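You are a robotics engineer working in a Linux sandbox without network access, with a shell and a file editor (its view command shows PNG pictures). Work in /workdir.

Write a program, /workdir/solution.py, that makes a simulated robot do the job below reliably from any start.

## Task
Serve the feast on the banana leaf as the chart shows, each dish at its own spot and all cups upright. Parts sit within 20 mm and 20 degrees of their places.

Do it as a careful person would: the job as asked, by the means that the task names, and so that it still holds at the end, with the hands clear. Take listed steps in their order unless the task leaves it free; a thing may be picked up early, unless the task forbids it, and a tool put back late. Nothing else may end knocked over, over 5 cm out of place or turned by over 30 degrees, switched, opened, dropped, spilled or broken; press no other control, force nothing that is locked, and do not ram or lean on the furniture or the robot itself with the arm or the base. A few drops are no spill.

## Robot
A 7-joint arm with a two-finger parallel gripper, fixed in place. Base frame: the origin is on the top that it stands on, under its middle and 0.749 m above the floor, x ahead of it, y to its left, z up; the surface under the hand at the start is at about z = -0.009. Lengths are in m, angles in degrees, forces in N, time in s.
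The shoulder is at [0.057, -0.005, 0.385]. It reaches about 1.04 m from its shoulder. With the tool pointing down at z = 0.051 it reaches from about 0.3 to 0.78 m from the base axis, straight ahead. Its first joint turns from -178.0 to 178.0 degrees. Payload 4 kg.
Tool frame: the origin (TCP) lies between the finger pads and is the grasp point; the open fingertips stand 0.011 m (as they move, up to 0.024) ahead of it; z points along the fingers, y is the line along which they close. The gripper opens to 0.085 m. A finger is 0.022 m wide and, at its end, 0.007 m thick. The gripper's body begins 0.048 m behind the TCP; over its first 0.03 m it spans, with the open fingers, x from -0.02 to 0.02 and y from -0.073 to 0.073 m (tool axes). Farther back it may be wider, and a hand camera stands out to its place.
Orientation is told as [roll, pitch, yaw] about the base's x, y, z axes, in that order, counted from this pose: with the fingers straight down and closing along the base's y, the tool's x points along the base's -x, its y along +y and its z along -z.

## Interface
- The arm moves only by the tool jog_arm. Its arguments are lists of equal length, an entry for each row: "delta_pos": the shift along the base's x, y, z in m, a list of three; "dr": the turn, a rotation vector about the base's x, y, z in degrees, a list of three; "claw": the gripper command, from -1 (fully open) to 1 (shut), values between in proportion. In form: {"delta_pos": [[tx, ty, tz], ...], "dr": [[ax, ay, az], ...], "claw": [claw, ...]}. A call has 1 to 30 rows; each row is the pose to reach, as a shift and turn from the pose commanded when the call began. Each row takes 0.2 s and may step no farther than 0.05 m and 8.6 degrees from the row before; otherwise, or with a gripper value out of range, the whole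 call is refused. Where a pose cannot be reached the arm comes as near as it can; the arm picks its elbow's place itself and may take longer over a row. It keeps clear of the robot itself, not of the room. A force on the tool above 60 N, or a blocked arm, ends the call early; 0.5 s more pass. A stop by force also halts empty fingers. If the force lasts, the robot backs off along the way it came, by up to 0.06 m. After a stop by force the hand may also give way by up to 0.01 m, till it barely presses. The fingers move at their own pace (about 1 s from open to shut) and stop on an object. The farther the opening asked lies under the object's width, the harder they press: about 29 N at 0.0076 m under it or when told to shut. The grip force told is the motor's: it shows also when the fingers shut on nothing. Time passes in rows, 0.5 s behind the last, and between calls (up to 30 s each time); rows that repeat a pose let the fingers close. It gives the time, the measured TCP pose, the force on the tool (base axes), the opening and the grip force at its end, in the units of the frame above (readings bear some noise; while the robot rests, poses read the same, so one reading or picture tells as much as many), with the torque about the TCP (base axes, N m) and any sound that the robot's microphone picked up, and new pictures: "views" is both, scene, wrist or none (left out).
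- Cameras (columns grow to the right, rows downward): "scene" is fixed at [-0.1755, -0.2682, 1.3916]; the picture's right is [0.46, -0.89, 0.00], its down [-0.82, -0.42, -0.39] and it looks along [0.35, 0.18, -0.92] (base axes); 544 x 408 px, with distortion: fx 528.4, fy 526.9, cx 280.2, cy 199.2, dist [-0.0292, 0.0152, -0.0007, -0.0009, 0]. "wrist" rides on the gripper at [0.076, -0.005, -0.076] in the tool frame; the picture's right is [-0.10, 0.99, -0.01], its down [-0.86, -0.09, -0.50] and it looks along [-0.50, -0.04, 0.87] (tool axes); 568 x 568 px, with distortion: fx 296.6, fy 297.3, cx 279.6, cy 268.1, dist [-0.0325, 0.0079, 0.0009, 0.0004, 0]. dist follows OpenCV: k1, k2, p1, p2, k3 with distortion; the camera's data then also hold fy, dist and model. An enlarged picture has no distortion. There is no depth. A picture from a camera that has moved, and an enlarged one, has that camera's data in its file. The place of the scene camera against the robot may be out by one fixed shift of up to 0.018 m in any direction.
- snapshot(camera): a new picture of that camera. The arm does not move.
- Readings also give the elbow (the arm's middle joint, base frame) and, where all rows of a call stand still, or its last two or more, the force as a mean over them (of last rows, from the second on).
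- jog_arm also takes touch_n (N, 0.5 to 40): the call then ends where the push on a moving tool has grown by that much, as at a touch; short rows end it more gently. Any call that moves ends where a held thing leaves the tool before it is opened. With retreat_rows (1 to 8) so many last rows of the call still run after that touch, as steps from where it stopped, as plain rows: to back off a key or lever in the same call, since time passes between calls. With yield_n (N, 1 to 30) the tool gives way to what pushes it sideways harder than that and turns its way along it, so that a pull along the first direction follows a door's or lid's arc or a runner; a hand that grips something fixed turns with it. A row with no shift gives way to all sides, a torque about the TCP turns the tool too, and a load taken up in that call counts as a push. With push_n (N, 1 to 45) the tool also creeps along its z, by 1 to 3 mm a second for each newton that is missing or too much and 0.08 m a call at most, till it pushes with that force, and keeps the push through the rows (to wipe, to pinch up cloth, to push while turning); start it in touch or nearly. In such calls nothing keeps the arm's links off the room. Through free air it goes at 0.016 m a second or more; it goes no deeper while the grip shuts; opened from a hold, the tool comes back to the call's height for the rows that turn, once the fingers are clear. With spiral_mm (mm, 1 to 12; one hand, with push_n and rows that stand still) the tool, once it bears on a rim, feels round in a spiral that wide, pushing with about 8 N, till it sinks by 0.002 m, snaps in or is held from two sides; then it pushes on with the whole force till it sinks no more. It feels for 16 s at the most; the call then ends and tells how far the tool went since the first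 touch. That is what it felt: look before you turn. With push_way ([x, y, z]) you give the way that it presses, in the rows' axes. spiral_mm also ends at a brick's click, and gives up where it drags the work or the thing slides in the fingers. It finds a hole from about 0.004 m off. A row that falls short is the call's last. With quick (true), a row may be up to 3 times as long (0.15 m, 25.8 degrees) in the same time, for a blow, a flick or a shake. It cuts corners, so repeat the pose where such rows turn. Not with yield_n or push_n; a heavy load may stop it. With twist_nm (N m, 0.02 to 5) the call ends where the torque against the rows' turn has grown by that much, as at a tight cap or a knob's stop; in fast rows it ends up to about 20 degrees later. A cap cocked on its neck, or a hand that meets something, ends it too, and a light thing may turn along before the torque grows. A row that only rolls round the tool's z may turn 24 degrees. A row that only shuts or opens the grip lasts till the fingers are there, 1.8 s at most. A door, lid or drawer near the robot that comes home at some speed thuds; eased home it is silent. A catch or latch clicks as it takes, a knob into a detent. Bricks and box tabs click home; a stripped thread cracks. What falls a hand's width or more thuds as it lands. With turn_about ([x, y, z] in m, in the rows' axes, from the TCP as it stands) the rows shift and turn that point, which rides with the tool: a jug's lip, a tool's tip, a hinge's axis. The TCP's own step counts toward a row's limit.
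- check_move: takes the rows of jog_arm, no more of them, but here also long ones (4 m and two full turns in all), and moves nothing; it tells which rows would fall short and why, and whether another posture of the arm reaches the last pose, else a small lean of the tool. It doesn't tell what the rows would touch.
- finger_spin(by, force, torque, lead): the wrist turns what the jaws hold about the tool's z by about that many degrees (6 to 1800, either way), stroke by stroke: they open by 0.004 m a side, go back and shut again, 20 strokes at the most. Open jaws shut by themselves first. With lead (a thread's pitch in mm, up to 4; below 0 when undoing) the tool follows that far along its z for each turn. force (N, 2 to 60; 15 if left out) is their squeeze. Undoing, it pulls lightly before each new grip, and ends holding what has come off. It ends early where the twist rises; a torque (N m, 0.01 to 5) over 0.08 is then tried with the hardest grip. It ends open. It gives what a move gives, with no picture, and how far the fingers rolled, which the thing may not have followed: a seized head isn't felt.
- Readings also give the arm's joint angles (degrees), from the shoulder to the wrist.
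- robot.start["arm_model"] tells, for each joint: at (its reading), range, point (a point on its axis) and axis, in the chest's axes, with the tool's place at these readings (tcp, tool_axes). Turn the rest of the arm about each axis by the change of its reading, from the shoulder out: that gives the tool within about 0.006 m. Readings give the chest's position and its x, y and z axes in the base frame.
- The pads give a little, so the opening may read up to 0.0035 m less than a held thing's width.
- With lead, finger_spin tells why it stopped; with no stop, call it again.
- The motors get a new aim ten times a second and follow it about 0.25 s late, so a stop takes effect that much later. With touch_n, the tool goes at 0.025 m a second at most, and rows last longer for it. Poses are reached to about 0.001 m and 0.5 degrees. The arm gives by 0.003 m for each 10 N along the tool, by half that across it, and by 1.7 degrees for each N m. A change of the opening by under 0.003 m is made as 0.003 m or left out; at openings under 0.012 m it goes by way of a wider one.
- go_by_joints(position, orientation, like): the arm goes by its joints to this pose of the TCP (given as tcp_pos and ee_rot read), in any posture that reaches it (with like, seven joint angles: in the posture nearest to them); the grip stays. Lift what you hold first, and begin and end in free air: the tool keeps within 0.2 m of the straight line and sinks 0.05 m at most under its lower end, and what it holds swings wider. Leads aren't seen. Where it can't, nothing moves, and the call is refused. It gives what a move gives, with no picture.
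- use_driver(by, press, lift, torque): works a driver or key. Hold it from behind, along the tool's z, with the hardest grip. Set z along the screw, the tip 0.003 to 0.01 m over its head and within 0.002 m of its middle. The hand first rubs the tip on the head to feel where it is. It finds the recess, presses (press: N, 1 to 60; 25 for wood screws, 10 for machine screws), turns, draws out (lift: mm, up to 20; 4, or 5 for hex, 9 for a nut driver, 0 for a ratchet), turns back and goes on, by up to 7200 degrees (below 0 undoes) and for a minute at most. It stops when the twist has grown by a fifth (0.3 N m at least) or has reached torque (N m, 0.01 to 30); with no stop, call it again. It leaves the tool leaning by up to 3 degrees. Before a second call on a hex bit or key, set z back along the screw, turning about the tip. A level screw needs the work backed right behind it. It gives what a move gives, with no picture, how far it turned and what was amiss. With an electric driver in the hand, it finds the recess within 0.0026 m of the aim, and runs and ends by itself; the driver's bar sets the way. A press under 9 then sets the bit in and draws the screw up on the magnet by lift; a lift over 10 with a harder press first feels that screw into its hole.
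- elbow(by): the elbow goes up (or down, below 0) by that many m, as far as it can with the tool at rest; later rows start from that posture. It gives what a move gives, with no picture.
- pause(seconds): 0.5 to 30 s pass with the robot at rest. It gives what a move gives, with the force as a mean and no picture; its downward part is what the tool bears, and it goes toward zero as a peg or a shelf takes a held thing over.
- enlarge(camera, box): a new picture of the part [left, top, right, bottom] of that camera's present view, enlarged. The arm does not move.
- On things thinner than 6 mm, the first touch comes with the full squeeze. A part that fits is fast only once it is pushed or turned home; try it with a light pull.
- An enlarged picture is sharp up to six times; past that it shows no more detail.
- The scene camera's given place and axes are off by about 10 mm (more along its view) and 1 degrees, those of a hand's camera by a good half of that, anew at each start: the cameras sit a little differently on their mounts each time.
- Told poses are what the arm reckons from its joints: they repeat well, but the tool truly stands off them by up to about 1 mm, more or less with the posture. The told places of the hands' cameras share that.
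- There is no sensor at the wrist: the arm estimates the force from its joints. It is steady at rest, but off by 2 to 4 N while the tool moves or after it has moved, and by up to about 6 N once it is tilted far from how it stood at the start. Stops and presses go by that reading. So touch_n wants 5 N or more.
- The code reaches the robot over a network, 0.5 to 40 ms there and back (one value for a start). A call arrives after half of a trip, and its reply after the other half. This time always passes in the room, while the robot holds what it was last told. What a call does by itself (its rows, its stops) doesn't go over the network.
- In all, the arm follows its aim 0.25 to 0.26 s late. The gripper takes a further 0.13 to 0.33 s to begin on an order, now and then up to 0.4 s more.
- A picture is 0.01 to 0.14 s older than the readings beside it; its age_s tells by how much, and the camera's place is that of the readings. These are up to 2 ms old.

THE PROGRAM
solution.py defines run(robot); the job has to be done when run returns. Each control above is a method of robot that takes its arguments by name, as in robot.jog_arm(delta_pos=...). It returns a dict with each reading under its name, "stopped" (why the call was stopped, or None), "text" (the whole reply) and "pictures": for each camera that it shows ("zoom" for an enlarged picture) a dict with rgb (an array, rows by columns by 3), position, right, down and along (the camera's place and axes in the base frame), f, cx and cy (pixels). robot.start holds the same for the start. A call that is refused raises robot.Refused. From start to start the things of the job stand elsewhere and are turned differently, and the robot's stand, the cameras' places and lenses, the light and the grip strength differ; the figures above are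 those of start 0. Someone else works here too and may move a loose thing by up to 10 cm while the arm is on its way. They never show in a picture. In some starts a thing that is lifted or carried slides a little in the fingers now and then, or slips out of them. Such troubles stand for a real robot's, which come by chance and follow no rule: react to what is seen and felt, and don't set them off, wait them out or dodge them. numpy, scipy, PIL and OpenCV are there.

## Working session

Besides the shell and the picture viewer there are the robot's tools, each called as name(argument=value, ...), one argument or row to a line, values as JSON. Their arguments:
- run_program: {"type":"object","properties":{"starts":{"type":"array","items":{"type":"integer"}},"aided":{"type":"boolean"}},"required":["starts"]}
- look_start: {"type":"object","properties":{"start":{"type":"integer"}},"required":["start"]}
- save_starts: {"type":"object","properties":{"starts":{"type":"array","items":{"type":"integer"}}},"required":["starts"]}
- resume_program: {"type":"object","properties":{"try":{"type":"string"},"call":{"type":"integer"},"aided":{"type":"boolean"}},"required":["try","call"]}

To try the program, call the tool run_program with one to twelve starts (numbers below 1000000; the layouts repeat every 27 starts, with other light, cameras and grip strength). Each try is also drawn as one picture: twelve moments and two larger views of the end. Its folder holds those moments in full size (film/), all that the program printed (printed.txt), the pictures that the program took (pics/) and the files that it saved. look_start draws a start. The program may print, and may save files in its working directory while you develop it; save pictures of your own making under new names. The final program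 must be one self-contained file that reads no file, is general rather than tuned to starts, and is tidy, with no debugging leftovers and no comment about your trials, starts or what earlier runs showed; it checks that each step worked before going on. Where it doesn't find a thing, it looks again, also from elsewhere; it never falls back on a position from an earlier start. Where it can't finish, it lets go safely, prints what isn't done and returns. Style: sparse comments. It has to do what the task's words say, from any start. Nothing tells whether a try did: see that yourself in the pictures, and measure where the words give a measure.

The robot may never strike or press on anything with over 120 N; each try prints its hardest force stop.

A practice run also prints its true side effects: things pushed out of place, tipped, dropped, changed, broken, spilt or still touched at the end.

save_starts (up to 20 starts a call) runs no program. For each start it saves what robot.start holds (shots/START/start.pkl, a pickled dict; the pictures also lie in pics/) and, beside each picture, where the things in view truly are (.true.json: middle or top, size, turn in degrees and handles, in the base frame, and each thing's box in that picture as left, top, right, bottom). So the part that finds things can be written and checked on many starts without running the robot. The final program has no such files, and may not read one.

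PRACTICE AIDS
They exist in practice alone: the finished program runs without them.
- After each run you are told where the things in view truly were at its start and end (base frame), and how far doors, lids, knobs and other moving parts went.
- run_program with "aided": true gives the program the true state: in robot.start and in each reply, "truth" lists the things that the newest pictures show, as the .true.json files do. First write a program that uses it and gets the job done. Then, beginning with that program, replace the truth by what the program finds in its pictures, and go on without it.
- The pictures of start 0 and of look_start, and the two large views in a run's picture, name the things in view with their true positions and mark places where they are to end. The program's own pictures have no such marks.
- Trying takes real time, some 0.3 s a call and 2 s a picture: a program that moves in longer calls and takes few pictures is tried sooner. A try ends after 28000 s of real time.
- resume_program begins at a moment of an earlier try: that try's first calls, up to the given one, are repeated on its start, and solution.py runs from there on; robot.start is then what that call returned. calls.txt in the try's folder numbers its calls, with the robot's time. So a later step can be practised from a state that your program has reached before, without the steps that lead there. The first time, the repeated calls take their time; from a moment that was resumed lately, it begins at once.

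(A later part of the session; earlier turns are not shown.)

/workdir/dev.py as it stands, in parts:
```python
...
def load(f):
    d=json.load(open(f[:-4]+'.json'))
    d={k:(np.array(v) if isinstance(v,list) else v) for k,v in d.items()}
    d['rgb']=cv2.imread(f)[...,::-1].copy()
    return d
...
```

run_program(
  starts=[371,372,354,359,364,365],
  aided=true,
)

```text
start 371: the program ran to its end; ended at 2748 s after 1130 calls; force stops 0; side effects: none; picture: runs/041_start371/film.png
truly, at the start (base frame, m): thoran cup middle [0.224, 0.432, 0.024], turned 170.0 degrees; curd relish cup middle [0.115, 0.418, 0.024], turned 0.0 degrees; beetroot relish cup middle [0.638, 0.14, 0.024], turned 58.0 degrees; avial cup middle [0.569, -0.126, 0.024], turned -108.0 degrees; fried bean cup middle [0.393, -0.066, 0.024], turned 97.0 degrees; pumpkin curry cup middle [0.1, 0.327, 0.024], turned -119.0 degrees; ginger pickle cup middle [0.678, 0.024, 0.021], turned 67.0 degrees; mango pickle cup middle [0.128, 0.528, 0.021], turned -11.0 degrees; lime pickle cup middle [0.501, -0.06, 0.021], turned 48.0 degrees; jaggery payasam tumbler middle [0.164, 0.293, 0.038], turned -79.0 degrees; milk payasam tumbler middle [0.627, -0.179, 0.024], turned 148.0 degrees; red rice mound middle [-0.112, 0.268, 0.021], turned -163.0 degrees; red rice mound middle [0.349, 0.226, 0.029], turned 58.0 degrees; small pappadam middle [0.485, -0.214, 0.018], turned -16.0 degrees; rice fritter middle [0.034, 0.254, 0.023], turned -68.0 degrees; jaggery banana chunk middle [-0.073, 0.375, 0.018], turned -93.0 degrees
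truly, at the end (base frame, m): thoran cup middle [0.456, 0.177, 0.025], turned 136.0 degrees; curd relish cup middle [0.364, 0.257, 0.025], turned -46.0 degrees; beetroot relish cup middle [0.41, 0.217, 0.025], turned 77.0 degrees; avial cup middle [0.502, 0.137, 0.025], turned -78.0 degrees; fried bean cup middle [0.416, 0.131, 0.025], turned 133.0 degrees; pumpkin curry cup middle [0.462, 0.089, 0.025], turned 135.0 degrees; ginger pickle cup middle [0.268, 0.315, 0.023], turned 120.0 degrees; mango pickle cup middle [0.319, 0.295, 0.023], turned -38.0 degrees; lime pickle cup middle [0.284, 0.255, 0.023], turned 122.0 degrees; jaggery payasam tumbler middle [0.394, 0.013, 0.038], turned -146.0 degrees; milk payasam tumbler middle [0.348, 0.052, 0.038], turned 176.0 degrees; red rice mound middle [-0.132, 0.198, 0.015], turned 158.0 degrees; red rice mound middle [0.309, 0.115, 0.029], turned 41.0 degrees; small pappadam middle [0.2, 0.189, 0.02], turned 81.0 degrees; rice fritter middle [0.342, 0.187, 0.025], turned -111.0 degrees; jaggery banana chunk middle [0.215, 0.309, 0.02], turned 138.0 degrees
No hold on the rice; looking for it again.
Not served: rice.

start 372: the program ran to its end; ended at 991 s after 452 calls; force stops 0; side effects: none; picture: runs/041_start372/film.png
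truly, at the start (base frame, m): thoran cup middle [0.33, 0.116, 0.028], turned -114.0 degrees; curd relish cup middle [0.493, -0.392, 0.026], turned -91.0 degrees; beetroot relish cup middle [0.448, 0.154, 0.026], turned -93.0 degrees; avial cup middle [0.544, -0.311, 0.026], turned 128.0 degrees; fried bean cup middle [0.403, 0.213, 0.026], turned 116.0 degrees; pumpkin curry cup middle [0.326, 0.234, 0.026], turned 124.0 degrees; ginger pickle cup middle [0.337, 0.306, 0.023], turned 61.0 degrees; mango pickle cup middle [0.406, -0.408, 0.023], turned -51.0 degrees; lime pickle cup middle [0.176, 0.278, 0.023], turned 148.0 degrees; jaggery payasam tumbler middle [0.226, 0.255, 0.039], turned 13.0 degrees; red rice mound middle [0.419, 0.017, 0.031], turned -118.0 degrees; red rice mound middle [0.333, -0.44, 0.029], turned 72.0 degrees; small pappadam middle [0.191, -0.241, 0.02], turned 144.0 degrees; rice fritter middle [0.256, -0.346, 0.025], turned 163.0 degrees; jaggery banana chunk middle [0.468, 0.241, 0.02], turned -114.0 degrees; jaggery banana chunk middle [0.415, -0.499, 0.02], turned -13.0 degrees
truly, at the end (base frame, m): thoran cup middle [0.457, -0.185, 0.028], turned -160.0 degrees; curd relish cup middle [0.455, -0.053, 0.028], turned -59.0 degrees; beetroot relish cup middle [0.456, -0.119, 0.028], turned -130.0 degrees; avial cup middle [0.458, -0.253, 0.028], turned 93.0 degrees; fried bean cup middle [0.39, -0.186, 0.028], turned 69.0 degrees; pumpkin curry cup middle [0.39, -0.253, 0.028], turned 24.0 degrees; ginger pickle cup middle [0.433, 0.064, 0.025], turned 23.0 degrees; mango pickle cup middle [0.454, 0.008, 0.025], turned -4.0 degrees; lime pickle cup middle [0.395, 0.008, 0.025], turned 20.0 degrees; jaggery payasam tumbler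 middle [0.283, -0.253, 0.041], turned -96.0 degrees; milk payasam tumbler middle [0.28, -0.188, 0.041], turned -101.0 degrees; red rice mound middle [0.302, -0.043, 0.031], turned -125.0 degrees; red rice mound middle [0.304, -0.111, 0.031], turned 112.0 degrees; small pappadam middle [0.284, 0.029, 0.022], turned -141.0 degrees; rice fritter middle [0.383, -0.086, 0.027], turned -151.0 degrees; jaggery banana chunk middle [0.391, 0.103, 0.022], turned -90.0 degrees
The thoran did not get there and was put back.
The beet slipped out; looking for it again.
The chunk slipped out; looking for it again.
The feast is served.

start 354: the program ran to its end; ended at 898 s after 398 calls; force stops 0; side effects: none; picture: runs/041_start354/film.png
truly, at the start (base frame, m): thoran cup middle [0.306, 0.251, 0.023], turned 100.0 degrees; curd relish cup middle [0.182, -0.232, 0.023], turned 128.0 degrees; beetroot relish cup middle [0.385, 0.182, 0.023], turned -103.0 degrees; avial cup middle [0.455, -0.489, 0.023], turned 154.0 degrees; fried bean cup middle [0.542, -0.312, 0.023], turned 17.0 degrees; pumpkin curry cup middle [0.384, 0.259, 0.023], turned 102.0 degrees; ginger pickle cup middle [0.202, 0.233, 0.02], turned -171.0 degrees; mango pickle cup middle [0.329, -0.246, 0.022], turned 52.0 degrees; lime pickle cup middle [0.29, 0.343, 0.02], turned 85.0 degrees; jaggery payasam tumbler middle [0.438, 0.046, 0.038], turned -137.0 degrees; milk payasam tumbler middle [0.331, -0.502, 0.036], turned -153.0 degrees; red rice mound middle [0.446, 0.33, 0.027], turned -47.0 degrees; red rice mound middle [0.3, 0.183, 0.027], turned -173.0 degrees; small pappadam middle [0.314, -0.4, 0.017], turned 35.0 degrees; rice fritter middle [0.418, -0.389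, 0.022], turned 123.0 degrees; jaggery banana chunk middle [0.443, 0.244, 0.017], turned -153.0 degrees
truly, at the end (base frame, m): thoran cup middle [0.456, -0.185, 0.025], turned -91.0 degrees; curd relish cup middle [0.447, -0.048, 0.025], turned -96.0 degrees; beetroot relish cup middle [0.451, -0.117, 0.025], turned 169.0 degrees; avial cup middle [0.458, -0.253, 0.025], turned -180.0 degrees; fried bean cup middle [0.385, -0.187, 0.025], turned 94.0 degrees; pumpkin curry cup middle [0.389, -0.256, 0.025], turned 16.0 degrees; ginger pickle cup middle [0.422, 0.074, 0.022], turned 139.0 degrees; mango pickle cup middle [0.445, 0.015, 0.022], turned 68.0 degrees; lime pickle cup middle [0.386, 0.014, 0.022], turned 28.0 degrees; jaggery payasam tumbler middle [0.275, -0.26, 0.038], turned 156.0 degrees; milk payasam tumbler middle [0.271, -0.195, 0.038], turned -136.0 degrees; red rice mound middle [0.295, -0.116, 0.029], turned -112.0 degrees; red rice mound middle [0.29, -0.042, 0.029], turned 144.0 degrees; small pappadam middle [0.269, 0.031, 0.019], turned 142.0 degrees; rice fritter middle [0.375, -0.084, 0.024], turned 156.0 degrees; jaggery banana chunk middle [0.376, 0.112, 0.019], turned -89.0 degrees
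The feast is served.

start 359: the program ran to its end; ended at 846 s after 392 calls; force stops 0; side effects: none; picture: runs/041_start359/film.png
truly, at the start (base frame, m): thoran cup middle [0.275, 0.494, 0.022], turned -46.0 degrees; curd relish cup middle [0.263, -0.13, 0.02], turned 94.0 degrees; beetroot relish cup middle [0.198, -0.064, 0.02], turned -112.0 degrees; avial cup middle [0.53, -0.035, 0.02], turned 20.0 degrees; fried bean cup middle [0.327, 0.554, 0.02], turned 154.0 degrees; pumpkin curry cup middle [0.402, 0.657, 0.02], turned 40.0 degrees; ginger pickle cup middle [0.232, 0.692, 0.017], turned 80.0 degrees; mango pickle cup middle [0.485, -0.084, 0.017], turned -98.0 degrees; lime pickle cup middle [0.187, 0.644, 0.017], turned 140.0 degrees; jaggery payasam tumbler middle [0.448, 0.608, 0.033], turned 144.0 degrees; milk payasam tumbler middle [0.29, 0.116, 0.035], turned -87.0 degrees; red rice mound middle [0.334, 0.315, 0.026], turned -176.0 degrees; red rice mound middle [0.327, 0.411, 0.026], turned -1.0 degrees; small pappadam middle [0.155, 0.131, 0.014], turned 78.0 degrees; rice fritter middle [0.327, -0.031, 0.019], turned 18.0 degrees; jaggery banana chunk middle [0.117, 0.696, 0.014], turned 88.0 degrees
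truly, at the end (base frame, m): thoran cup middle [0.432, 0.183, 0.022], turned -90.0 degrees; curd relish cup middle [0.421, 0.319, 0.022], turned -129.0 degrees; beetroot relish cup middle [0.428, 0.249, 0.022], turned 30.0 degrees; avial cup middle [0.44, 0.114, 0.022], turned 91.0 degrees; fried bean cup middle [0.364, 0.177, 0.022], turned 115.0 degrees; pumpkin curry cup middle [0.371, 0.108, 0.022], turned 52.0 degrees; ginger pickle cup middle [0.387, 0.441, 0.019], turned 31.0 degrees; mango pickle cup middle [0.413, 0.384, 0.019], turned -33.0 degrees; lime pickle cup middle [0.353, 0.379, 0.019], turned 115.0 degrees; jaggery payasam tumbler middle [0.256, 0.098, 0.035], turned 73.0 degrees; milk payasam tumbler middle [0.25, 0.164, 0.035], turned -78.0 degrees; red rice mound middle [0.268, 0.245, 0.025], turned 126.0 degrees; red rice mound middle [0.26, 0.319, 0.025], turned -34.0 degrees; small pappadam middle [0.236, 0.391, 0.016], turned 177.0 degrees; rice fritter middle [0.349, 0.279, 0.021], turned 55.0 degrees; jaggery banana chunk middle [0.34, 0.478, 0.016], turned 96.0 degrees
The feast is served.

start 364: the program ran to its end; ended at 842 s after 391 calls; force stops 0; side effects: none; picture: runs/041_start364/film.png
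truly, at the start (base frame, m): thoran cup middle [0.285, 0.352, 0.018], turned 27.0 degrees; curd relish cup middle [0.216, 0.194, 0.018], turned -137.0 degrees; beetroot relish cup middle [0.274, 0.128, 0.018], turned 172.0 degrees; avial cup middle [0.772, -0.059, 0.018], turned 63.0 degrees; fried bean cup middle [0.586, -0.36, 0.006], turned -31.0 degrees; pumpkin curry cup middle [0.328, 0.215, 0.018], turned -165.0 degrees; ginger pickle cup middle [0.806, -0.185, 0.015], turned -16.0 degrees; mango pickle cup middle [0.157, 0.094, 0.015], turned -140.0 degrees; lime pickle cup middle [0.635, -0.208, 0.015], turned 7.0 degrees; jaggery payasam tumbler middle [0.239, 0.255, 0.031], turned -169.0 degrees; milk payasam tumbler middle [0.856, -0.099, 0.031], turned -3.0 degrees; red rice mound middle [0.388, 0.074, 0.023], turned -3.0 degrees; red rice mound middle [0.736, -0.229, 0.021], turned -28.0 degrees; small pappadam middle [0.886, -0.238, 0.001], turned -25.0 degrees; rice fritter middle [0.416, 0.2, 0.018], turned -119.0 degrees; jaggery banana chunk middle [0.31, 0.297, 0.011], turned -12.0 degrees
truly, at the end (base frame, m): thoran cup middle [0.641, 0.003, 0.02], turned -30.0 degrees; curd relish cup middle [0.539, 0.09, 0.02], turned -16.0 degrees; beetroot relish cup middle [0.59, 0.046, 0.02], turned 115.0 degrees; avial cup middle [0.693, -0.041, 0.02], turned 6.0 degrees; fried bean cup middle [0.596, -0.049, 0.02], turned 15.0 degrees; pumpkin curry cup middle [0.648, -0.093, 0.02], turned 145.0 degrees; ginger pickle cup middle [0.435, 0.152, 0.017], turned 24.0 degrees; mango pickle cup middle [0.491, 0.132, 0.017], turned 134.0 degrees; lime pickle cup middle [0.453, 0.086, 0.017], turned 38.0 degrees; jaggery payasam tumbler middle [0.575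, -0.177, 0.033], turned 124.0 degrees; milk payasam tumbler middle [0.524, -0.133, 0.033], turned -7.0 degrees; red rice mound middle [0.429, -0.019, 0.023], turned -14.0 degrees; red rice mound middle [0.483, -0.065, 0.023], turned -15.0 degrees; small pappadam middle [0.362, 0.014, 0.014], turned -82.0 degrees; rice fritter middle [0.518, 0.014, 0.019], turned -147.0 degrees; jaggery banana chunk middle [0.376, 0.147, 0.013], turned -40.0 degrees
The feast is served.

start 365: the program ran to its end; ended at 1005 s after 450 calls; force stops 0; side effects: none; picture: runs/041_start365/film.png
truly, at the start (base frame, m): thoran cup middle [0.022, 0.52, 0.019], turned -5.0 degrees; curd relish cup middle [0.423, -0.046, 0.019], turned 11.0 degrees; beetroot relish cup middle [0.004, 0.406, 0.019], turned -15.0 degrees; avial cup middle [0.224, 0.009, 0.019], turned 82.0 degrees; fried bean cup middle [-0.013, 0.587, 0.019], turned 59.0 degrees; pumpkin curry cup middle [0.549, 0.151, 0.019], turned -25.0 degrees; ginger pickle cup middle [-0.085, 0.464, 0.015], turned 110.0 degrees; lime pickle cup middle [0.366, 0.0, 0.015], turned -25.0 degrees; jaggery payasam tumbler middle [0.094, 0.569, 0.032], turned -2.0 degrees; milk payasam tumbler middle [0.464, -0.111, 0.032], turned 13.0 degrees; red rice mound middle [-0.077, 0.366, 0.022], turned 126.0 degrees; red rice mound middle [0.202, 0.341, 0.024], turned -120.0 degrees; small pappadam middle [0.334, 0.181, 0.015], turned 1.0 degrees; rice fritter middle [0.507, 0.042, 0.017], turned 139.0 degrees; jaggery banana chunk middle [0.575, 0.071, 0.012], turned 13.0 degrees; small banana middle [0.469, 0.148, 0.017], turned -156.0 degrees
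truly, at the end (base frame, m): thoran cup middle [0.358, 0.234, 0.021], turned 14.0 degrees; curd relish cup middle [0.261, 0.331, 0.021], turned -8.0 degrees; beetroot relish cup middle [0.309, 0.284, 0.021], turned -89.0 degrees; avial cup middle [0.407, 0.187, 0.021], turned 41.0 degrees; fried bean cup middle [0.308, 0.186, 0.021], turned 4.0 degrees; pumpkin curry cup middle [0.358, 0.139, 0.021], turned -17.0 degrees; ginger pickle cup middle [0.158, 0.401, 0.017], turned 84.0 degrees; mango pickle cup middle [0.215, 0.375, 0.017], turned -62.0 degrees; lime pickle cup middle [0.173, 0.332, 0.017], turned 52.0 degrees; jaggery payasam tumbler middle [0.277, 0.058, 0.034], turned -77.0 degrees; milk payasam tumbler middle [0.231, 0.104, 0.034], turned 41.0 degrees; red rice mound middle [0.193, 0.178, 0.024], turned 69.0 degrees; red rice mound middle [0.143, 0.228, 0.024], turned -96.0 degrees; small pappadam middle [0.075, 0.265, 0.015], turned 85.0 degrees; rice fritter middle [0.232, 0.255, 0.02], turned -163.0 degrees; jaggery banana chunk middle [0.099, 0.4, 0.014], turned -133.0 degrees
The avial did not get there and was put back.
The mango did not lift; looking for it again.
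The milk payasam slipped out; looking for it again.
The feast is served.
```

```bash
cd /workdir && cp tmp/final_039.py solution.py; python3 ev.py 041; grep -n "rice" runs/041_start371/dev.txt | grep -v "stray\|make room" | cut -c1-170 | head -40; cat tr.py
```

```text
041_start354 399 calls 898.4 s {'held': 19, 'recover': 1}
    mm 3.9 banana* | tilt 0.0 thoran | yaw 0.9 chunk* | The feast is served.
041_start359 393 calls 846.0 s {'TRAVEL STOPPED': 2, 'held': 18}
    mm 2.7 beet | tilt 0.0 thoran | yaw 0.7 chunk | The feast is served.
041_start364 392 calls 842.4 s {'held': 18}
    mm 1.8 fritter | tilt 0.0 thoran | yaw 0.8 chunk* | The feast is served.
041_start365 451 calls 1004.6 s {'held': 23, 'recover': 3, 'CARRY STOP': 2, 'SLIPPED': 2}
    mm 2.1 jaggery payasam | tilt 0.0 thoran | yaw 0.2 chunk | lift; looking for it again.
The milk payasam slipped out; looking for it again.
The feast is served.
041_start371 1131 calls 2748.5 s {'held': 49, 'PICK FAILED': 1, 'recover': 2, 'no route': 26, 'parked at': 16}
    mm 395.3 rice | tilt 0.0 thoran | yaw 0.6 chunk* | No hold on the rice; looking for it again.
Not served: rice.
041_start372 453 calls 991.4 s {'held': 23, 'recover': 3, 'CARRY STOP': 2, 'SLIPPED': 2}
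    mm 2.7 jaggery payasam | tilt 0.0 thoran | yaw 0.5 chunk* | slipped out; looking for it again.
The chunk slipped out; looking for it again.
The feast is served.
31:[39 114s] found rice [0.349  0.2252 0.0278] 0.99 0.36 [-0. -0.  1.]
42:[53 254s] found rice [-0.1099  0.2725  0.0207] 0.78 0.25 [0.2  0.34 0.92]
45:[53 259s] --- serve rice 0 [0.349  0.2252 0.0283]
49:[72 291s] held rice 0.0521 -0.6 -0.4 1.1
136:[292 661s] --- serve rice 0 [-0.1099  0.2725  0.0207]
140:[325 683s] PICK FAILED rice None 0.0452 (np.float64(0.00048264044294731267), np.float64(0.009009103599004151))
141:[327 685s] recover rice 0.27
144:[333 697s] found rice [-0.1322  0.1993  0.0145] 0.79 0.08 [0.   0.01 1.  ]
145:[333 697s] --- serve rice 1 [-0.1322  0.1993  0.0143]
146:[333 719s] no route rice
153:[365 768s] --- serve rice 1 [-0.1322  0.1993  0.0143]
154:[365 789s] no route rice
161:[377 825s] --- serve rice 1 [-0.1322  0.1993  0.0143]
162:[377 846s] no route rice
163:[377 846s] --- park? rice False
164:[377 911s] no route rice
173:[407 962s] --- park? rice False
174:[407 1032s] no route rice
183:[442 1080s] --- park? rice False
184:[442 1191s] no route rice
193:[453 1225s] --- park? rice False
194:[453 1335s] no route rice
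203:[464 1370s] --- park? rice False
204:[464 1446s] no route rice
229:[559 1586s] --- serve rice 4 [-0.1322  0.1993  0.0143]
230:[559 1606s] no route rice
231:[559 1606s] --- park? rice False
232:[559 1675s] no route rice
241:[588 1718s] --- park? rice False
242:[588 1789s] no route rice
251:[628 1844s] --- park? rice False
252:[628 1956s] no route rice
261:[639 1991s] --- park? rice False
262:[639 2102s] no route rice
271:[650 2142s] --- park? rice False
272:[650 2217s] no route rice
297:[732 2353s] --- serve rice 7 [-0.1322  0.1993  0.0143]
298:[732 2374s] no route rice
299:[732 2374s] --- park? rice False
300:[732 2449s] no route rice
import sys,pickle,glob,numpy as np
run=sorted(glob.glob('runs/*'+sys.argv[1]))[-1];L=pickle.load(open(run+'/log.pkl','rb'));a,b=map(int,sys.argv[3].split('-'));last=None
for k in range(a,min(b+1,len(L))):
    n,kw,r=L[k];T=[(t['centre'],t['yaw'],t['tilt']) for t in r.get('truth') or [] if sys.argv[2] in t['name']]
    if T!=last or len(sys.argv)>4: print(k,r.get('t'),r.get('tcp_pos'),r.get('ee_rot'),r.get('gripper_width'),r.get('gripper_force'),T)
    last=T
```

```bash
cd /workdir && grep -n "def body_clearance" -A14 src/*.py | cut -d- -f3- ; sed -n 1,81p src/60_travel.py; sed -n '/^class Station/,/^class Spots/p' src/65_plan.py
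```

```text
src/10_geometry.py:175:def body_clearance(points):
    """Distance to the robot's own plate, pedestal, column and camera post."""
    x, y, z = np.moveaxis(points, -1, 0)
    return np.min([outside(abs(x - 0.015) - 0.106, abs(y - 0.0425) - 0.173, abs(z - 0.085) - 0.017),
                   outside(np.hypot(x, y) - 0.105, z - 0.08),
                   outside(np.hypot(x - PIVOT[0], y) - 0.05, z - 0.44),
                   post_clearance(points)], 0)


# ---------------------------------------------------------------- getting about

class Pilot:
    """Takes the empty hand from place to place, clear of the room and of the robot itself."""

    def __init__(self, arm, room):
        self.arm, self.room = arm, room
        self.hull = hand_points(FULL_OPEN, 0.015)
        first = View(arm.reading, arm.calibration)
        camera = np.linalg.inv(arm.tool) @ first.frame
        self.eye = pos(camera)
        self.gaze = rot(camera) @ first.local_rays(first.middle * (1, 0.67))[0]
        self.focal = first.focal[0]

    def fixed_gap(self, points):
        return np.minimum(self.room.clearance(points), body_clearance(points))

    def hand_gap(self, ways):
        points = apply(ways, self.hull)
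        return np.minimum(self.fixed_gap(points), points[..., 2] - self.room.level - TALLEST).min(-1)

    def closeness(self, ways):
        gaps = self.hand_gap(ways)
        return crowding(gaps.min(-1), gaps, 0.04)

    @staticmethod
    def perch(frames):
        """Poses high over the given ones, where the arm is free to change its posture."""
        polar = to_polar(frames)
        polar[..., :3] = np.clip(polar[..., :3], (-1.6, 0.38, HIGH), (1.5, 0.45, 0.46))
        polar[..., 3:5] *= 0.5
        return from_polar(polar)

    def plan(self, goals, costs, tails, direct):
        """The cheapest way to a goal and on along its tail: cost, goal's index, way, posture to take first."""
        arm, kinematics = self.arm, self.arm.kinematics
        costs = costs + 0.1 * abs(to_polar(goals)[:, 5] - to_polar(arm.tool)[5])
        options = [(np.inf, None, None, None)]
        for lowest, tuck in ((0.0, 0.0), (0.15, 0.8), (HIGH, 0.5)) if direct else ():
            level = np.maximum(lowest, np.minimum(pos(goals)[:, 2], 0.2))
            first = at_height(arm.tool, np.maximum(level, pos(arm.tool)[2]))
            last = at_height(goals, np.maximum(level, pos(goals)[:, 2]))
            ways = joined(line(arm.tool, first), arc(first, last, tuck=tuck), line(last, goals))
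            effort = self.closeness(ways) + lowest + kinematics.rehearse(arm.angles, joined(ways, tails), self.room)[0]
            best = np.argmin(costs + effort)
            options.append((costs[best] + effort[best], best, ways[best], None))
            if options[-1][0] < costs.min() + 0.5:
                break
        else:
            perches = self.perch(goals)
            ways = arc(perches, goals)
            postures, real = kinematics.postures(perches)
            which = np.nonzero(real)[0]
            if len(which):
                effort = kinematics.rehearse(postures[real], joined(ways, tails)[which], self.room)[0]
                total = effort + 0.6 + (costs + self.closeness(ways))[which]
                best = np.argmin(total)
                options.append((total[best], which[best], ways[which[best]], postures[real][best]))
        return min(options, key=lambda option: option[0])

    def travel(self, goals, costs=0.0, tails=None, opening=None):
        """Go to the best goal from which its tail can be gone on; give its index, or None."""
        arm = self.arm
        for attempt in range(3):
            cost, index, way, posture = self.plan(goals, costs, goals[:, None] if tails is None else tails, not attempt)
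            if not np.isfinite(cost):
                break
            note('travel', round(cost, 2), posture is not None, to_polar(goals[index]).round(2))  # DEV
            if posture is not None:
                self.rise()
            if (posture is None or arm.take_posture(self.perch(goals[index]), posture)) and arm.follow(way, opening):
                return index
            note('TRAVEL STOPPED', arm.reading['stopped'])  # DEV
            costs = costs + 2 * (np.arange(len(goals)) == index)
        return None

    def rise(self):
        arm = self.arm
        lifted = at_height(arm.tool, max(pos(arm.tool)[2], 0.15))
        arm.follow(joined(line(arm.tool, lifted), arc(lifted, self.perch(lifted))))

class Station:
    """The grips by which the hand can come to a dish in a given pose, and leave with it."""

    def __init__(self, pilot, shape, frame, play):
        self.shape, self.frame = shape, frame
        self.opening = min(shape.width + play * (1 + shape.is_cup * is_lying(frame)), FULL_OPEN)
        self.hand = hand_points(self.opening, 0.005)
        self.hull = hand_points(self.opening, 0.012)
        self.load = shape.points[::1 if shape.is_cup else 5] @ DOWN
        step = min(shape.period, np.pi) or np.pi / 12
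        self.spin, self.tilt = np.array(list(product(np.arange(0, 6.28, step), TILTS))).T
        self.carrier = frame @ pose(0 * Z, about(Z, self.spin) @ DOWN)
        self.tool = self.carrier @ hold_on(shape, self.tilt)
        slope = np.arccos(np.clip(-self.tool[:, 2, 2], -1, 1))
        self.cost = np.where(slope < shape.flattest, 0.5 * slope + 1.2 * slope ** 2, np.inf)
        self.cost += 4 * is_lying(frame) * abs(self.tool[:, 2, 1])
        self.mind_ground(pilot.room)
        self.up = np.tile(Z, (len(slope), 1))
        self.rise = pilot.room.level + TALLEST + 0.02 - apply(self.tool, self.hull)[..., 2].min(1)
        self.mind_room(pilot)
        self.mind_arm(pilot)

    @property
    def usable(self):
        return np.flatnonzero(np.isfinite(self.cost))

    def hover(self, k):
        return shifted(self.tool[k], self.up[k] * self.rise[k, None])

    def lane(self, k):
        """Poses of the tool and of the carrier on the way up."""
        lift = np.array([0, 0.12, 0.28, 0.5, 0.75, 1])[:, None] * (self.up[k] * self.rise[k, None])[:, None]
        return shifted(self.tool[k, None], lift), shifted(self.carrier[k, None], lift)

    def mind_ground(self, room):
        """Take the dish higher up where the board is in the fingers' way."""
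        k = self.usable
        lifts = np.arange(0, min(self.shape.half[2] + (-0.002 if self.shape.is_soft else 0.003), 0.011), 0.0015)
        points, slack = apply(self.tool[k], self.hand), 0.05 * np.minimum(self.hand[:, 2], 0)
        low = (points[..., 2] < room.level + 0.02).any(0) | (slack == 0)
        gaps = np.array([(room.ground_clearance(points[:, low] + lift * Z) + slack[low]).min(1) for lift in lifts])
        costs = tightness(gaps, 0.0025, 0.001) + 150 * lifts[:, None]
        if self.frame[2, 2] > (0.6 if self.shape.form == 'cube' else -0.9):
            costs[1:, self.tilt[k] != 0] = np.inf
        self.cost[k] += costs.min(0)
        self.tool[k] = shifted(self.tool[k], lifts[costs.argmin(0), None] * Z)
        self.hold = np.linalg.inv(self.carrier) @ self.tool

    def mind_room(self, pilot):
        """Choose how steeply each grip leaves: from under the robot's plate it has to back out."""
        k = self.usable
        lean = self.tool[k, :3, 2] / self.tool[k, 2:3, 2] - Z
        slants, costs = np.array([0, 1, 2]), []
        for slant in slants:
            self.up[k] = Z + slant * lean
            tools, carriers = self.lane(k)
            gap = np.minimum(pilot.fixed_gap(apply(tools, self.hull)).min((1, 2)),
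                             body_clearance(apply(carriers[:, 1:], self.load)).min((1, 2)))
            costs.append(tightness(gap, 0.016, 0.003) + 0.2 * slant)
        self.up[k] = Z + slants[np.argmin(costs, 0), None] * lean
        self.cost[k] += np.min(costs, 0)

    def mind_arm(self, pilot):
        self.cost[~within_reach(self.tool)] = np.inf
        k = self.usable
        if len(k):
            postures, real = pilot.arm.kinematics.postures(self.hover(k))
            effort = np.full(real.shape, np.inf)
            ways = self.lane(k)[0][np.nonzero(real)[0]][:, [5, 3, 0]]
            effort[real] = pilot.arm.kinematics.rehearse(postures[real], ways, pilot.room)[0]
            self.cost[k] += effort.min(1)

    def gaps(self, bodies, k):
        """How near the hand comes to the bodies with these grips, or the dish on a slanting way."""
        gaps = dish_gap(self.tool[k], self.hand, bodies)
        slanting = norm(self.up[k, :2]) > 0.01
        if slanting.any():
            tools, carriers = self.lane(k[slanting])
            load = dish_gap(carriers, self.load, bodies)
            gaps[slanting] = np.minimum(dish_gap(tools, self.hand, bodies),
                                        load + np.maximum(0, 0.006 - load[:, :1])).min(1)
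        return gaps

    def costs(self, bodies):
        costs, k = self.cost.copy(), self.usable
        costs[k] += narrowness(self.gaps(bodies, k))
        return costs


def narrowness(gaps):
    return tightness(gaps, 0.006, 0.001) + 0.1 * tightness(gaps, 0.02, 0)


class Spots:
```

```bash
cd /workdir && python3 - <<'E'
import pickle,numpy as np
L=pickle.load(open('runs/041_start371/log.pkl','rb'));last=None
for k in range(288,334):
    n,kw,r=L[k];T=[(t['centre'],t['yaw'],t['tilt']) for t in r.get('truth') or [] if 'mound' in t['name'] and t['centre'][0]<0]
    if T!=last or r.get('pictures') or k<303: print(k,n,r.get('t'),r.get('tcp_pos'),r.get('gripper_width'),r.get('ft_force'),'PIC' if r.get('pictures') else '',T)
    last=T
E
sed -n '/^def post_clearance/,/^def body/p;/^def hand_parts/,/^def post_cl/p' src/10_geometry.py | head -60; grep -n "TILTS" src/*.py | head -2; sed -n '/^class Kinematics/,$p' src/50_arm.py | head -90; python3 pv.py 3 041_start371:329,330,331,332,333 
```

```text
288 jog_arm 687.3 [0.1846, 0.253, 0.0887] 0.0245 [-3.0, -0.1, -3.3]  [([-0.112, 0.268, 0.021], -163.0, 15)]
289 jog_arm 690.6 [0.1837, 0.2531, 0.0387] 0.0245 [-0.7, -1.3, -1.0]  [([-0.112, 0.268, 0.021], -163.0, 15)]
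290 jog_arm 691.9 [0.1837, 0.2531, 0.0387] 0.032 [-0.9, -1.4, -0.6]  [([-0.112, 0.268, 0.021], -163.0, 15)]
291 jog_arm 693.6 [0.1837, 0.2533, 0.1152] 0.032 [-1.0, -1.0, -1.9]  [([-0.112, 0.268, 0.021], -163.0, 15)]
292 jog_arm 694.4 [0.1836, 0.2533, 0.1148] 0.032 [-1.2, -0.8, -1.8] PIC [([-0.112, 0.268, 0.021], -163.0, 15)]
293 jog_arm 701.4 [-0.1057, 0.2778, 0.1165] 0.0641 [-1.4, -0.5, -2.8]  [([-0.112, 0.268, 0.021], -163.0, 15)]
294 jog_arm 702.2 [-0.1055, 0.2778, 0.1164] 0.0641 [-1.4, -0.2, -2.8] PIC [([-0.112, 0.268, 0.021], -163.0, 15)]
295 jog_arm 703.0 [-0.1053, 0.2778, 0.1159] 0.0641 [-2.5, -0.4, -1.7]  [([-0.112, 0.268, 0.021], -163.0, 15)]
296 jog_arm 707.9 [-0.1052, 0.2782, 0.0275] 0.0641 [-1.5, -2.4, -2.2]  [([-0.132, 0.198, 0.015], 158.0, 0)]
297 jog_arm 708.8 [-0.1053, 0.2782, 0.0275] 0.054 [-1.4, -2.6, -2.1]  [([-0.132, 0.198, 0.015], 158.0, 0)]
298 jog_arm 709.5 [-0.1053, 0.2782, 0.0275] 0.054 [-1.2, -2.4, -2.1]  [([-0.132, 0.198, 0.015], 158.0, 0)]
299 jog_arm 710.7 [-0.1053, 0.2782, 0.0274] 0.058 [-1.3, -2.3, -1.8]  [([-0.132, 0.198, 0.015], 158.0, 0)]
300 jog_arm 711.7 [-0.1052, 0.2781, 0.0274] 0.0533 [-0.7, -0.4, -1.6]  [([-0.132, 0.198, 0.015], 158.0, 0)]
301 jog_arm 712.4 [-0.1052, 0.2782, 0.0274] 0.0533 [-0.7, -0.5, -1.4]  [([-0.132, 0.198, 0.015], 158.0, 0)]
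302 jog_arm 713.6 [-0.1052, 0.2782, 0.0274] 0.0572 [-0.7, -0.4, -1.5]  [([-0.132, 0.198, 0.015], 158.0, 0)]
331 jog_arm 754.4 [-0.0111, 0.289, 0.1889] 0.0851 [-1.2, 1.3, -2.4] PIC [([-0.132, 0.198, 0.015], 158.0, 0)]
333 jog_arm 761.8 [-0.0567, 0.3219, 0.2026] 0.0851 [-0.9, 0.1, -2.2] PIC [([-0.132, 0.198, 0.015], 158.0, 0)]
def hand_parts(opening):
    """The hand as tapered blocks, each given by its eight corners in tool axes."""
    pad, tip = opening / 2, tip_ahead(opening)
    finger = [(tip, -0.011, 0.011, pad, pad + 0.007),
              (tip - 0.006, -0.011, 0.011, pad, pad + 0.013),
              (tip - 0.037, -0.011, 0.011, pad, pad + 0.014),
              (tip - 0.044, -0.02, 0.02, pad, pad + 0.031),
              (-0.072, -0.02, 0.02, 0.35 * pad, 0.065 + 0.2 * pad),
              (-0.1, -0.02, 0.02, 0.0, 0.072)]
    other = [(z, x0, x1, -y0, -y1) for z, x0, x1, y0, y1 in finger]
    palm = [(-0.06, -0.03, 0.03, -0.02, 0.02), (-0.085, -0.038, 0.038, -0.04, 0.04)]
    plug = [(z, -0.057, -0.03, -0.022, 0.022) for z in (-0.08, -0.125)]
    camera = [(z, 0.06, 0.1, -0.02, 0.02) for z in (-0.068, -0.115)]
    collar = [(z, -0.04, 0.073, -0.048, 0.048) for z in (-0.13, -0.165)]
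    return [np.array([(x, y, z) for z, x0, x1, y0, y1 in ends for x in (x0, x1) for y in (y0, y1)])
            for part in (finger, other, palm, plug, camera, collar) for ends in zip(part, part[1:])]


def hand_points(opening, spacing):
    """Points on the hand's surface; the spacing grows with the distance from the tips."""
    points = []
    for corners in hand_parts(opening):
        block = corners.reshape(2, 2, 2, 3)
        step = spacing * (1 + 25 * (tip_ahead(opening) - corners[0, 2]))
        counts = [int(np.ceil(norm(np.diff(block, axis=k)).max() / step)) + 1 for k in range(3)]
        blend = [np.linspace([1, 0], [0, 1], count) for count in counts]
        shell = np.ones(counts, bool)
        shell[1:-1, 1:-1, 1:-1] = False
        points.append(np.einsum('ai,bj,ck,ijkn->abcn', *blend, block)[shell])
    return np.unique(np.vstack(points).round(4), axis=0)


def post_clearance(points):
def post_clearance(points):
    return norm(points[..., :2] - (-0.057, 0.17)) - 0.03


def body_clearance(points):
src/65_plan.py:3:TILTS = np.radians((0, 15, -15, 30, -30, 45, -45, -55, -65, 70, 90, -90, 110, -110, 125, -125, 140, -140))
src/65_plan.py:41:        self.spin, self.tilt = np.array(list(product(np.arange(0, 6.28, step), TILTS))).T
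class Kinematics:
    """Foretells, for many poses or ways at once, the postures that the arm will take."""

    def __init__(self, start):
        model = start['arm_model']
        chest = pose(start['chest position'], np.array(start['chest axes']).T)
        self.points = apply(chest, np.array(model['point']))
        self.axes = unit(np.array(model['axis']) @ rot(chest).T)
        self.tool = chest @ pose(model['tcp'], turn(turn_vector(np.array(model['tool_axes']).T)))
        self.zero = np.radians(model['at'])
        self.low, self.high = np.radians(model['range']).T
        self.twists = np.zeros((7, 4, 4))
        self.twists[:, :3, :3] = np.cross(np.eye(3), self.axes[:, None])
        self.twists[:, :3, 3] = np.cross(self.points, self.axes)

    def forward(self, angles):
        by = (angles - self.zero)[..., None, None]
        links = np.eye(4) + np.sin(by) * self.twists + (1 - np.cos(by)) * (self.twists @ self.twists)
        for k in range(1, 7):
            links[:, k] = links[:, k - 1] @ links[:, k]
        joints = dot(rot(links), self.points[:, None]) + pos(links)
        return links[:, 6] @ self.tool, joints, dot(rot(links), self.axes[:, None])

    def solve(self, angles, goals, rounds):
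        """The nearest postures that reach the goals, their joints' places, and which of them do."""
        for left in range(rounds, -1, -1):
            tool, joints, axes = self.forward(angles)
            spin = 0.5 * np.cross(rot(tool), rot(goals), axisa=-2, axisb=-2).sum(-2)
            error = np.concatenate([pos(goals) - pos(tool), 0.3 * spin], -1)
            if not left or norm(error).max() < 5e-4:
                return angles, joints, norm(error) < 1.5e-3
            slope = np.concatenate([np.cross(axes, pos(tool)[:, None] - joints), 0.3 * axes], -1)
            for _ in range(2):
                square = slope.swapaxes(1, 2) @ slope + 1e-4 * np.eye(6)
                step = (slope @ np.linalg.solve(square, error[..., None]))[..., 0]
                slope[np.where(step > 0, angles >= self.high, angles <= self.low)] = 0
            step /= np.maximum(1, abs(step).max(-1, keepdims=True) / 0.4)
            angles = np.clip(angles + step, self.low, self.high)

    def postures(self, goals):
        """For each goal, postures with the elbow up and to either side, and which are real."""
        polar = to_polar(goals)
        seeds = np.array([[[angle + side, 0.5, 1.5 * side, 1.6, -side, 1.0, np.clip(roll, -2.6, 2.6)]
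                           for side in (0, -0.35, 0.35, -0.8, 0.8)]
                          for angle, roll in polar[:, [0, 5]]])
        angles, _, found = self.solve(seeds.reshape(-1, 7), np.repeat(goals, seeds.shape[1], 0), 20)
        return angles.reshape(seeds.shape), found.reshape(seeds.shape[:2])

    def strain(self, angles):
        room = np.minimum(angles - self.low, self.high - angles)
        return np.sum(np.maximum(0, 1 - room / 0.2) ** 2, -1)

    def rehearse(self, angles, ways, room):
        """The cost of each way (infinite where it can't be gone) and the posture at its end."""
        worst = np.zeros(len(ways))
        angles = np.array(np.broadcast_to(angles, (len(ways), 7)))
        for goals in ways.swapaxes(0, 1):
            live = np.flatnonzero(np.isfinite(worst))
            if not len(live):
                break
            after, joints, found = self.solve(angles[live], goals[live], 4)
            shoulder, elbow, wrist, flange = joints[:, [1, 3, 5, 6]].swapaxes(0, 1)
            upper = np.linspace(shoulder, elbow, 9)[3:]
            lower = np.concatenate([np.linspace(elbow, wrist, 7), np.linspace(wrist, flange, 4)[1:]])
            gap = np.minimum(post_clearance(upper).min(0) - 0.01,
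                             np.minimum(body_clearance(lower), room.clearance(lower)).min(0)) - 0.048
            jump = abs(after - angles[live]).max(-1)
            swivel = abs(unit(np.cross(elbow - shoulder, wrist - elbow))[:, 2])
            cost = (self.strain(after) + 3 * np.maximum(0, 1 - gap / 0.03) + 3 * np.maximum(0, jump - 0.35)
                    + 3 * np.maximum(0, swivel - 0.35) + 20 * room.stray(lower).max(0))
            worst[live] = np.where(found & (gap > 0), np.maximum(worst[live], cost), np.inf)
            angles[live] = after
        return worst, angles


class Arm:
    """Sends the moves and keeps the latest readings."""

    def __init__(self, robot):
        self.robot = robot
        self.kinematics = Kinematics(robot.start)
        self.calibration = Calibration(self.kinematics)
        self.reading = robot.start
        self.asked = FULL_OPEN

    @property
    def tool(self):
        return told_tool(self.reading)

    @property
```

View /workdir/runs/041_start371/film/11_2748s.png

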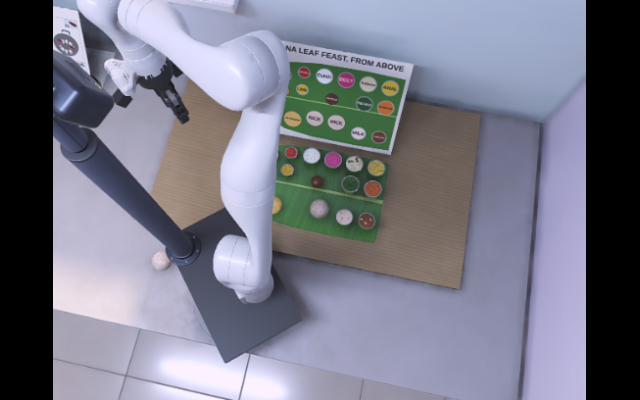

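```bash
cd /workdir; sed -n '/^class Spots/,$p' src/65_plan.py | sed -n '/^def \|^@data/,$p'; sed -n '/^def to_polar/,/^def tip_ahead/p' src/10_geometry.py; cat tmp/q5.py | head -30
```

```text
@dataclass
class Route:
    """One way to take a dish from one station to another: a grip at each, and the way between."""
    source: Station
    take: int
    target: Station
    give: int
    way: np.ndarray

    @property
    def end(self):
        return self.target.carrier[self.give] @ self.source.hold[self.take]


def pairings(source, target, bodies):
    """Pairs of grips that hold the dish alike, with their costs: good ones first, but varied."""
    costs = source.costs(bodies)[:, None] + target.costs(bodies)
    costs += 0.08 * abs(to_polar(source.carrier)[:, 5:] - to_polar(target.carrier)[:, 5])
    costs[source.tilt[:, None] != target.tilt] = np.inf
    if source.shape.form == 'spindle':
        costs[source.spin[:, None] != target.spin] = np.inf
    rank, pairs = costs.copy(), []
    while len(pairs) < 60 and np.isfinite(rank).any():
        i, j = np.unravel_index(rank.argmin(), rank.shape)
        pairs.append((i, j, costs[i, j]))
        rank[i] += 0.15
        rank[:, j] += 0.15
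        rank[i, j] = np.inf
    return pairs


def thread(costs):
    """The cheapest lane for each row of a table of costs, starting and ending in the middle one."""
    swerve = abs(LANES[:, None] - LANES)
    length = np.where(swerve < 1.5 * STRIDE, STRIDE + 0.4 * swerve ** 2 / STRIDE, np.inf)
    track, choices = [len(LANES) // 2], []
    total = np.where(LANES == 0, 0, np.inf)
    for row in costs[:0:-1]:
        options = total + length * row
        total = options.min(1)
        choices.append(options.argmin(1))
    for choice in choices[::-1]:
        track.append(choice[track[-1]])
    return np.arange(len(track)), track


def carry(pilot, source, i, target, j, bodies, caution):
    """The cost and the way from over one station to over the other: low, and round the dishes rather than over."""
    room, best = pilot.room, (np.inf, None)
    lead = pose(0 * Z, rot(source.hold[i])) if is_lying(source.frame) else np.eye(4)
    for height in (0.02, 0.05, 0.075, 0.13):
        if best[0] < 10 * height:
            break
        first, last = (shifted(end.carrier[k], end.up[k] * (room.level + height - pos(end.frame)[2]
                                                            + end.shape.under(rot(end.frame))))
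                       for end, k in ((source, i), (target, j)))
        direct = joined(first[None], arc(first @ lead, last @ lead, STRIDE) @ lead.T)
        carriers = shifted(direct[:, None], np.outer(LANES, unit(np.cross(Z, pos(last) - pos(first)))))
        tools = carriers @ source.hold[i]
        points = np.concatenate([apply(tools, source.hull), apply(carriers, source.load)], -2, dtype=np.float32)
        fixed = pilot.fixed_gap(points).min(-1)
        loose = np.min([dish_gap(tools, source.hull, bodies), dish_gap(carriers, source.load, bodies),
                        points[..., 2].min(-1) - room.level], 0)
        costs = (crowding(fixed, fixed[:, len(LANES) // 2], 0.025) + tightness(loose, 0.016, 0.008)
                 + np.where(within_reach(tools), 0, np.inf))
        beside = np.min([shape.distance(frame, pos(at_height(carriers, pos(frame)[2]))) for shape, frame in bodies], 0)
        risk = (np.clip(0.5 + (source.shape.radius - beside) / 0.02, 0, 1)
                + np.clip(room.off_board(pos(carriers)) / 0.06 + 0.3, 0, 1))
        track = thread(1 + 10 * np.minimum(costs, 1000) + caution * risk)
        cost = 10 * height + costs[track].max() + 0.005 * caution * risk[track].sum()
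        best = min(best, (cost, tools[track]), key=lambda option: option[0])
    return best


def set_out(pilot, source, target, bodies):
    """Plan the whole way of a dish and bring the hand over it; give the route, or None."""
    pairs = pairings(source, target, bodies)
    for batch, caution in ((pairs[:6], 8), (pairs[:24], 0), (pairs[24:], 0)):
        routes, costs, tails = [], [], []
        for i, j, cost in batch:
            effort, way = carry(pilot, source, i, target, j, bodies, caution)
            route = Route(source, i, target, j, way)
            if np.isfinite(effort) and dish_gap(route.end, target.hand, bodies) > 0.001:
                routes.append(route)
                costs.append(cost + effort)
                tails.append(joined(line(source.hover(i), source.tool[i]), line(source.tool[i], way[0]), way,
                                    line(way[-1], target.tool[j]), line(target.tool[j], target.hover(j))))
        if routes:
            steps = np.arange(max(map(len, tails)))
            chosen = pilot.travel(source.hover([route.take for route in routes]), np.array(costs),
                                  np.array([tail.take(steps, 0, mode='clip') for tail in tails]), source.opening)
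            if chosen is not None:
                note('route', round(costs[chosen], 2), 'best', round(pairs[0][2], 2), 'tilt', round(np.degrees(source.tilt[routes[chosen].take])), 'z', pos(routes[chosen].way)[:, 2].max().round(3), 'gaps', source.gaps(bodies, np.array([routes[chosen].take])), target.gaps(bodies, np.array([routes[chosen].give])))  # DEV
                return routes[chosen]
    return None


def to_polar(frame):
    """Bearing, radius and height about the first axis; lean (two numbers); wrist roll."""
    out = pos(frame) - PIVOT
    local = about(Z, -bearing(out)) @ rot(frame)
    lean = lean_to(local[..., 2])
    roll = bearing((turn(-lean) @ local)[..., 0])
    return np.stack([bearing(out), norm(out[..., :2]), out[..., 2],
                     lean[..., 0], lean[..., 1], roll], -1)


def from_polar(polar):
    angle, radius, z, lean_x, lean_y, roll = np.moveaxis(np.asarray(polar, float), -1, 0)
    lean = turn(np.stack([lean_x, lean_y, 0 * z], -1))
    return pose(PIVOT + radius[..., None] * heading(angle) + z[..., None] * Z,
                about(Z, angle) @ lean @ about(Z, roll) @ DOWN)


def arc(a, b, step=0.04, tuck=0.0):
    """Poses on a swing round the base that never rolls the wrist through its end stop."""
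    first, last = to_polar(a)[..., None, :], to_polar(b)[..., None, :]

    def along(part):
        polar = first + part * (last - first)
        polar[..., 1] += tuck * np.sin(np.pi * part[:, 0]) * (0.33 - polar[..., 1])
        return from_polar(polar)

    rough = along(np.linspace(0, 1, 9)[:, None])
    distance, angle = gap_between(rough[..., :-1, :, :], rough[..., 1:, :, :])
    return along(fractions(8 * distance, 8 * angle, step))


def joined(*legs):
    stack = np.broadcast_shapes(*(leg.shape[:-3] for leg in legs))
    return np.concatenate([np.broadcast_to(leg, stack + leg.shape[-3:]) for leg in legs], -3)


def outside(*excesses):
    """Signed distance to a box or cylinder, from the excess over each of its bounds."""
    return (np.sqrt(sum(np.maximum(excess, 0) ** 2 for excess in excesses))
            + np.minimum(reduce(np.maximum, excesses), 0))


# ---------------------------------------------------------------- the robot's shape

def tip_ahead(opening):
# offline: all served but one, which lands at a random place/posture on the leaf; can the plan put it right?
from q2 import *
def go5(a):
    run,seed=a
    N=[];S['PEEK']=False;T=[1e18]
    def note(*a):
        N.append(' '.join(map(str,a)))
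        if time.time()-T[0]>60: raise TimeoutError
    S['note']=note
    fk,sc=world2(run);fe=Feast(sc,Waiter(sc));o=[];rng=np.random.default_rng(seed)
    if seed<0+1 and '029' in run:
        for d in sc.dishes: d.lost=d.frame is None
        fe.work();return run+str([d.name for d in sc.dishes if not d.is_served()])+str([n[4:] for n in N if n.startswith('--- make')])
    for rep in range(4):
        for d in sc.dishes: d.frame=d.goal;d.lost=False;d.tries=1;d.parked=False
        d=sc.dishes[rng.integers(18)]
        tilt=rng.choice({'cup':[0,68,90,180] if d.shape.half[2]<0.02 else [0,90,90],'dome':[0,102]}.get(d.shape.form,[0]))
        for _ in range(3000):
            p=apply(sc.room.leaf,np.array([[rng.uniform(-.22,.22),rng.uniform(-.13,.14),0]]))[0]
            d.frame=sc.finder.resting(d.shape,p,about(Z,rng.uniform(0,6.28))@about(Y,np.radians(tilt)))[0]
            g=min(spacing(e,d) for e in sc.dishes if e is not d)
            if 0<g<0.004 and sc.room.clearance(apply(d.frame,d.shape.points)).min()>0: break
        N.clear();T[0]=t0=time.time()
        try: fe.work()
        except TimeoutError: pass
        T[0]=1e18
        o.append(('ok ' if all(e.is_served() for e in sc.dishes) else 'FAIL%s '%[e.name for e in sc.dishes if not e.is_served()])+'%s T%d moves %d room %d %.0fs'%(d.name[:6],tilt,sum(n.startswith('route') for n in N),sum(n.startswith('--- make') for n in N),time.time()-t0))
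        if 'FAIL' in o[-1] or sum(n.startswith('route') for n in N)>9: open('q5_%s_%d.txt'%(run[-3:],rep),'w').write('\n'.join(N))
    return run[-3:]+' '+' | '.join(o)
if __name__=='__main__':
```

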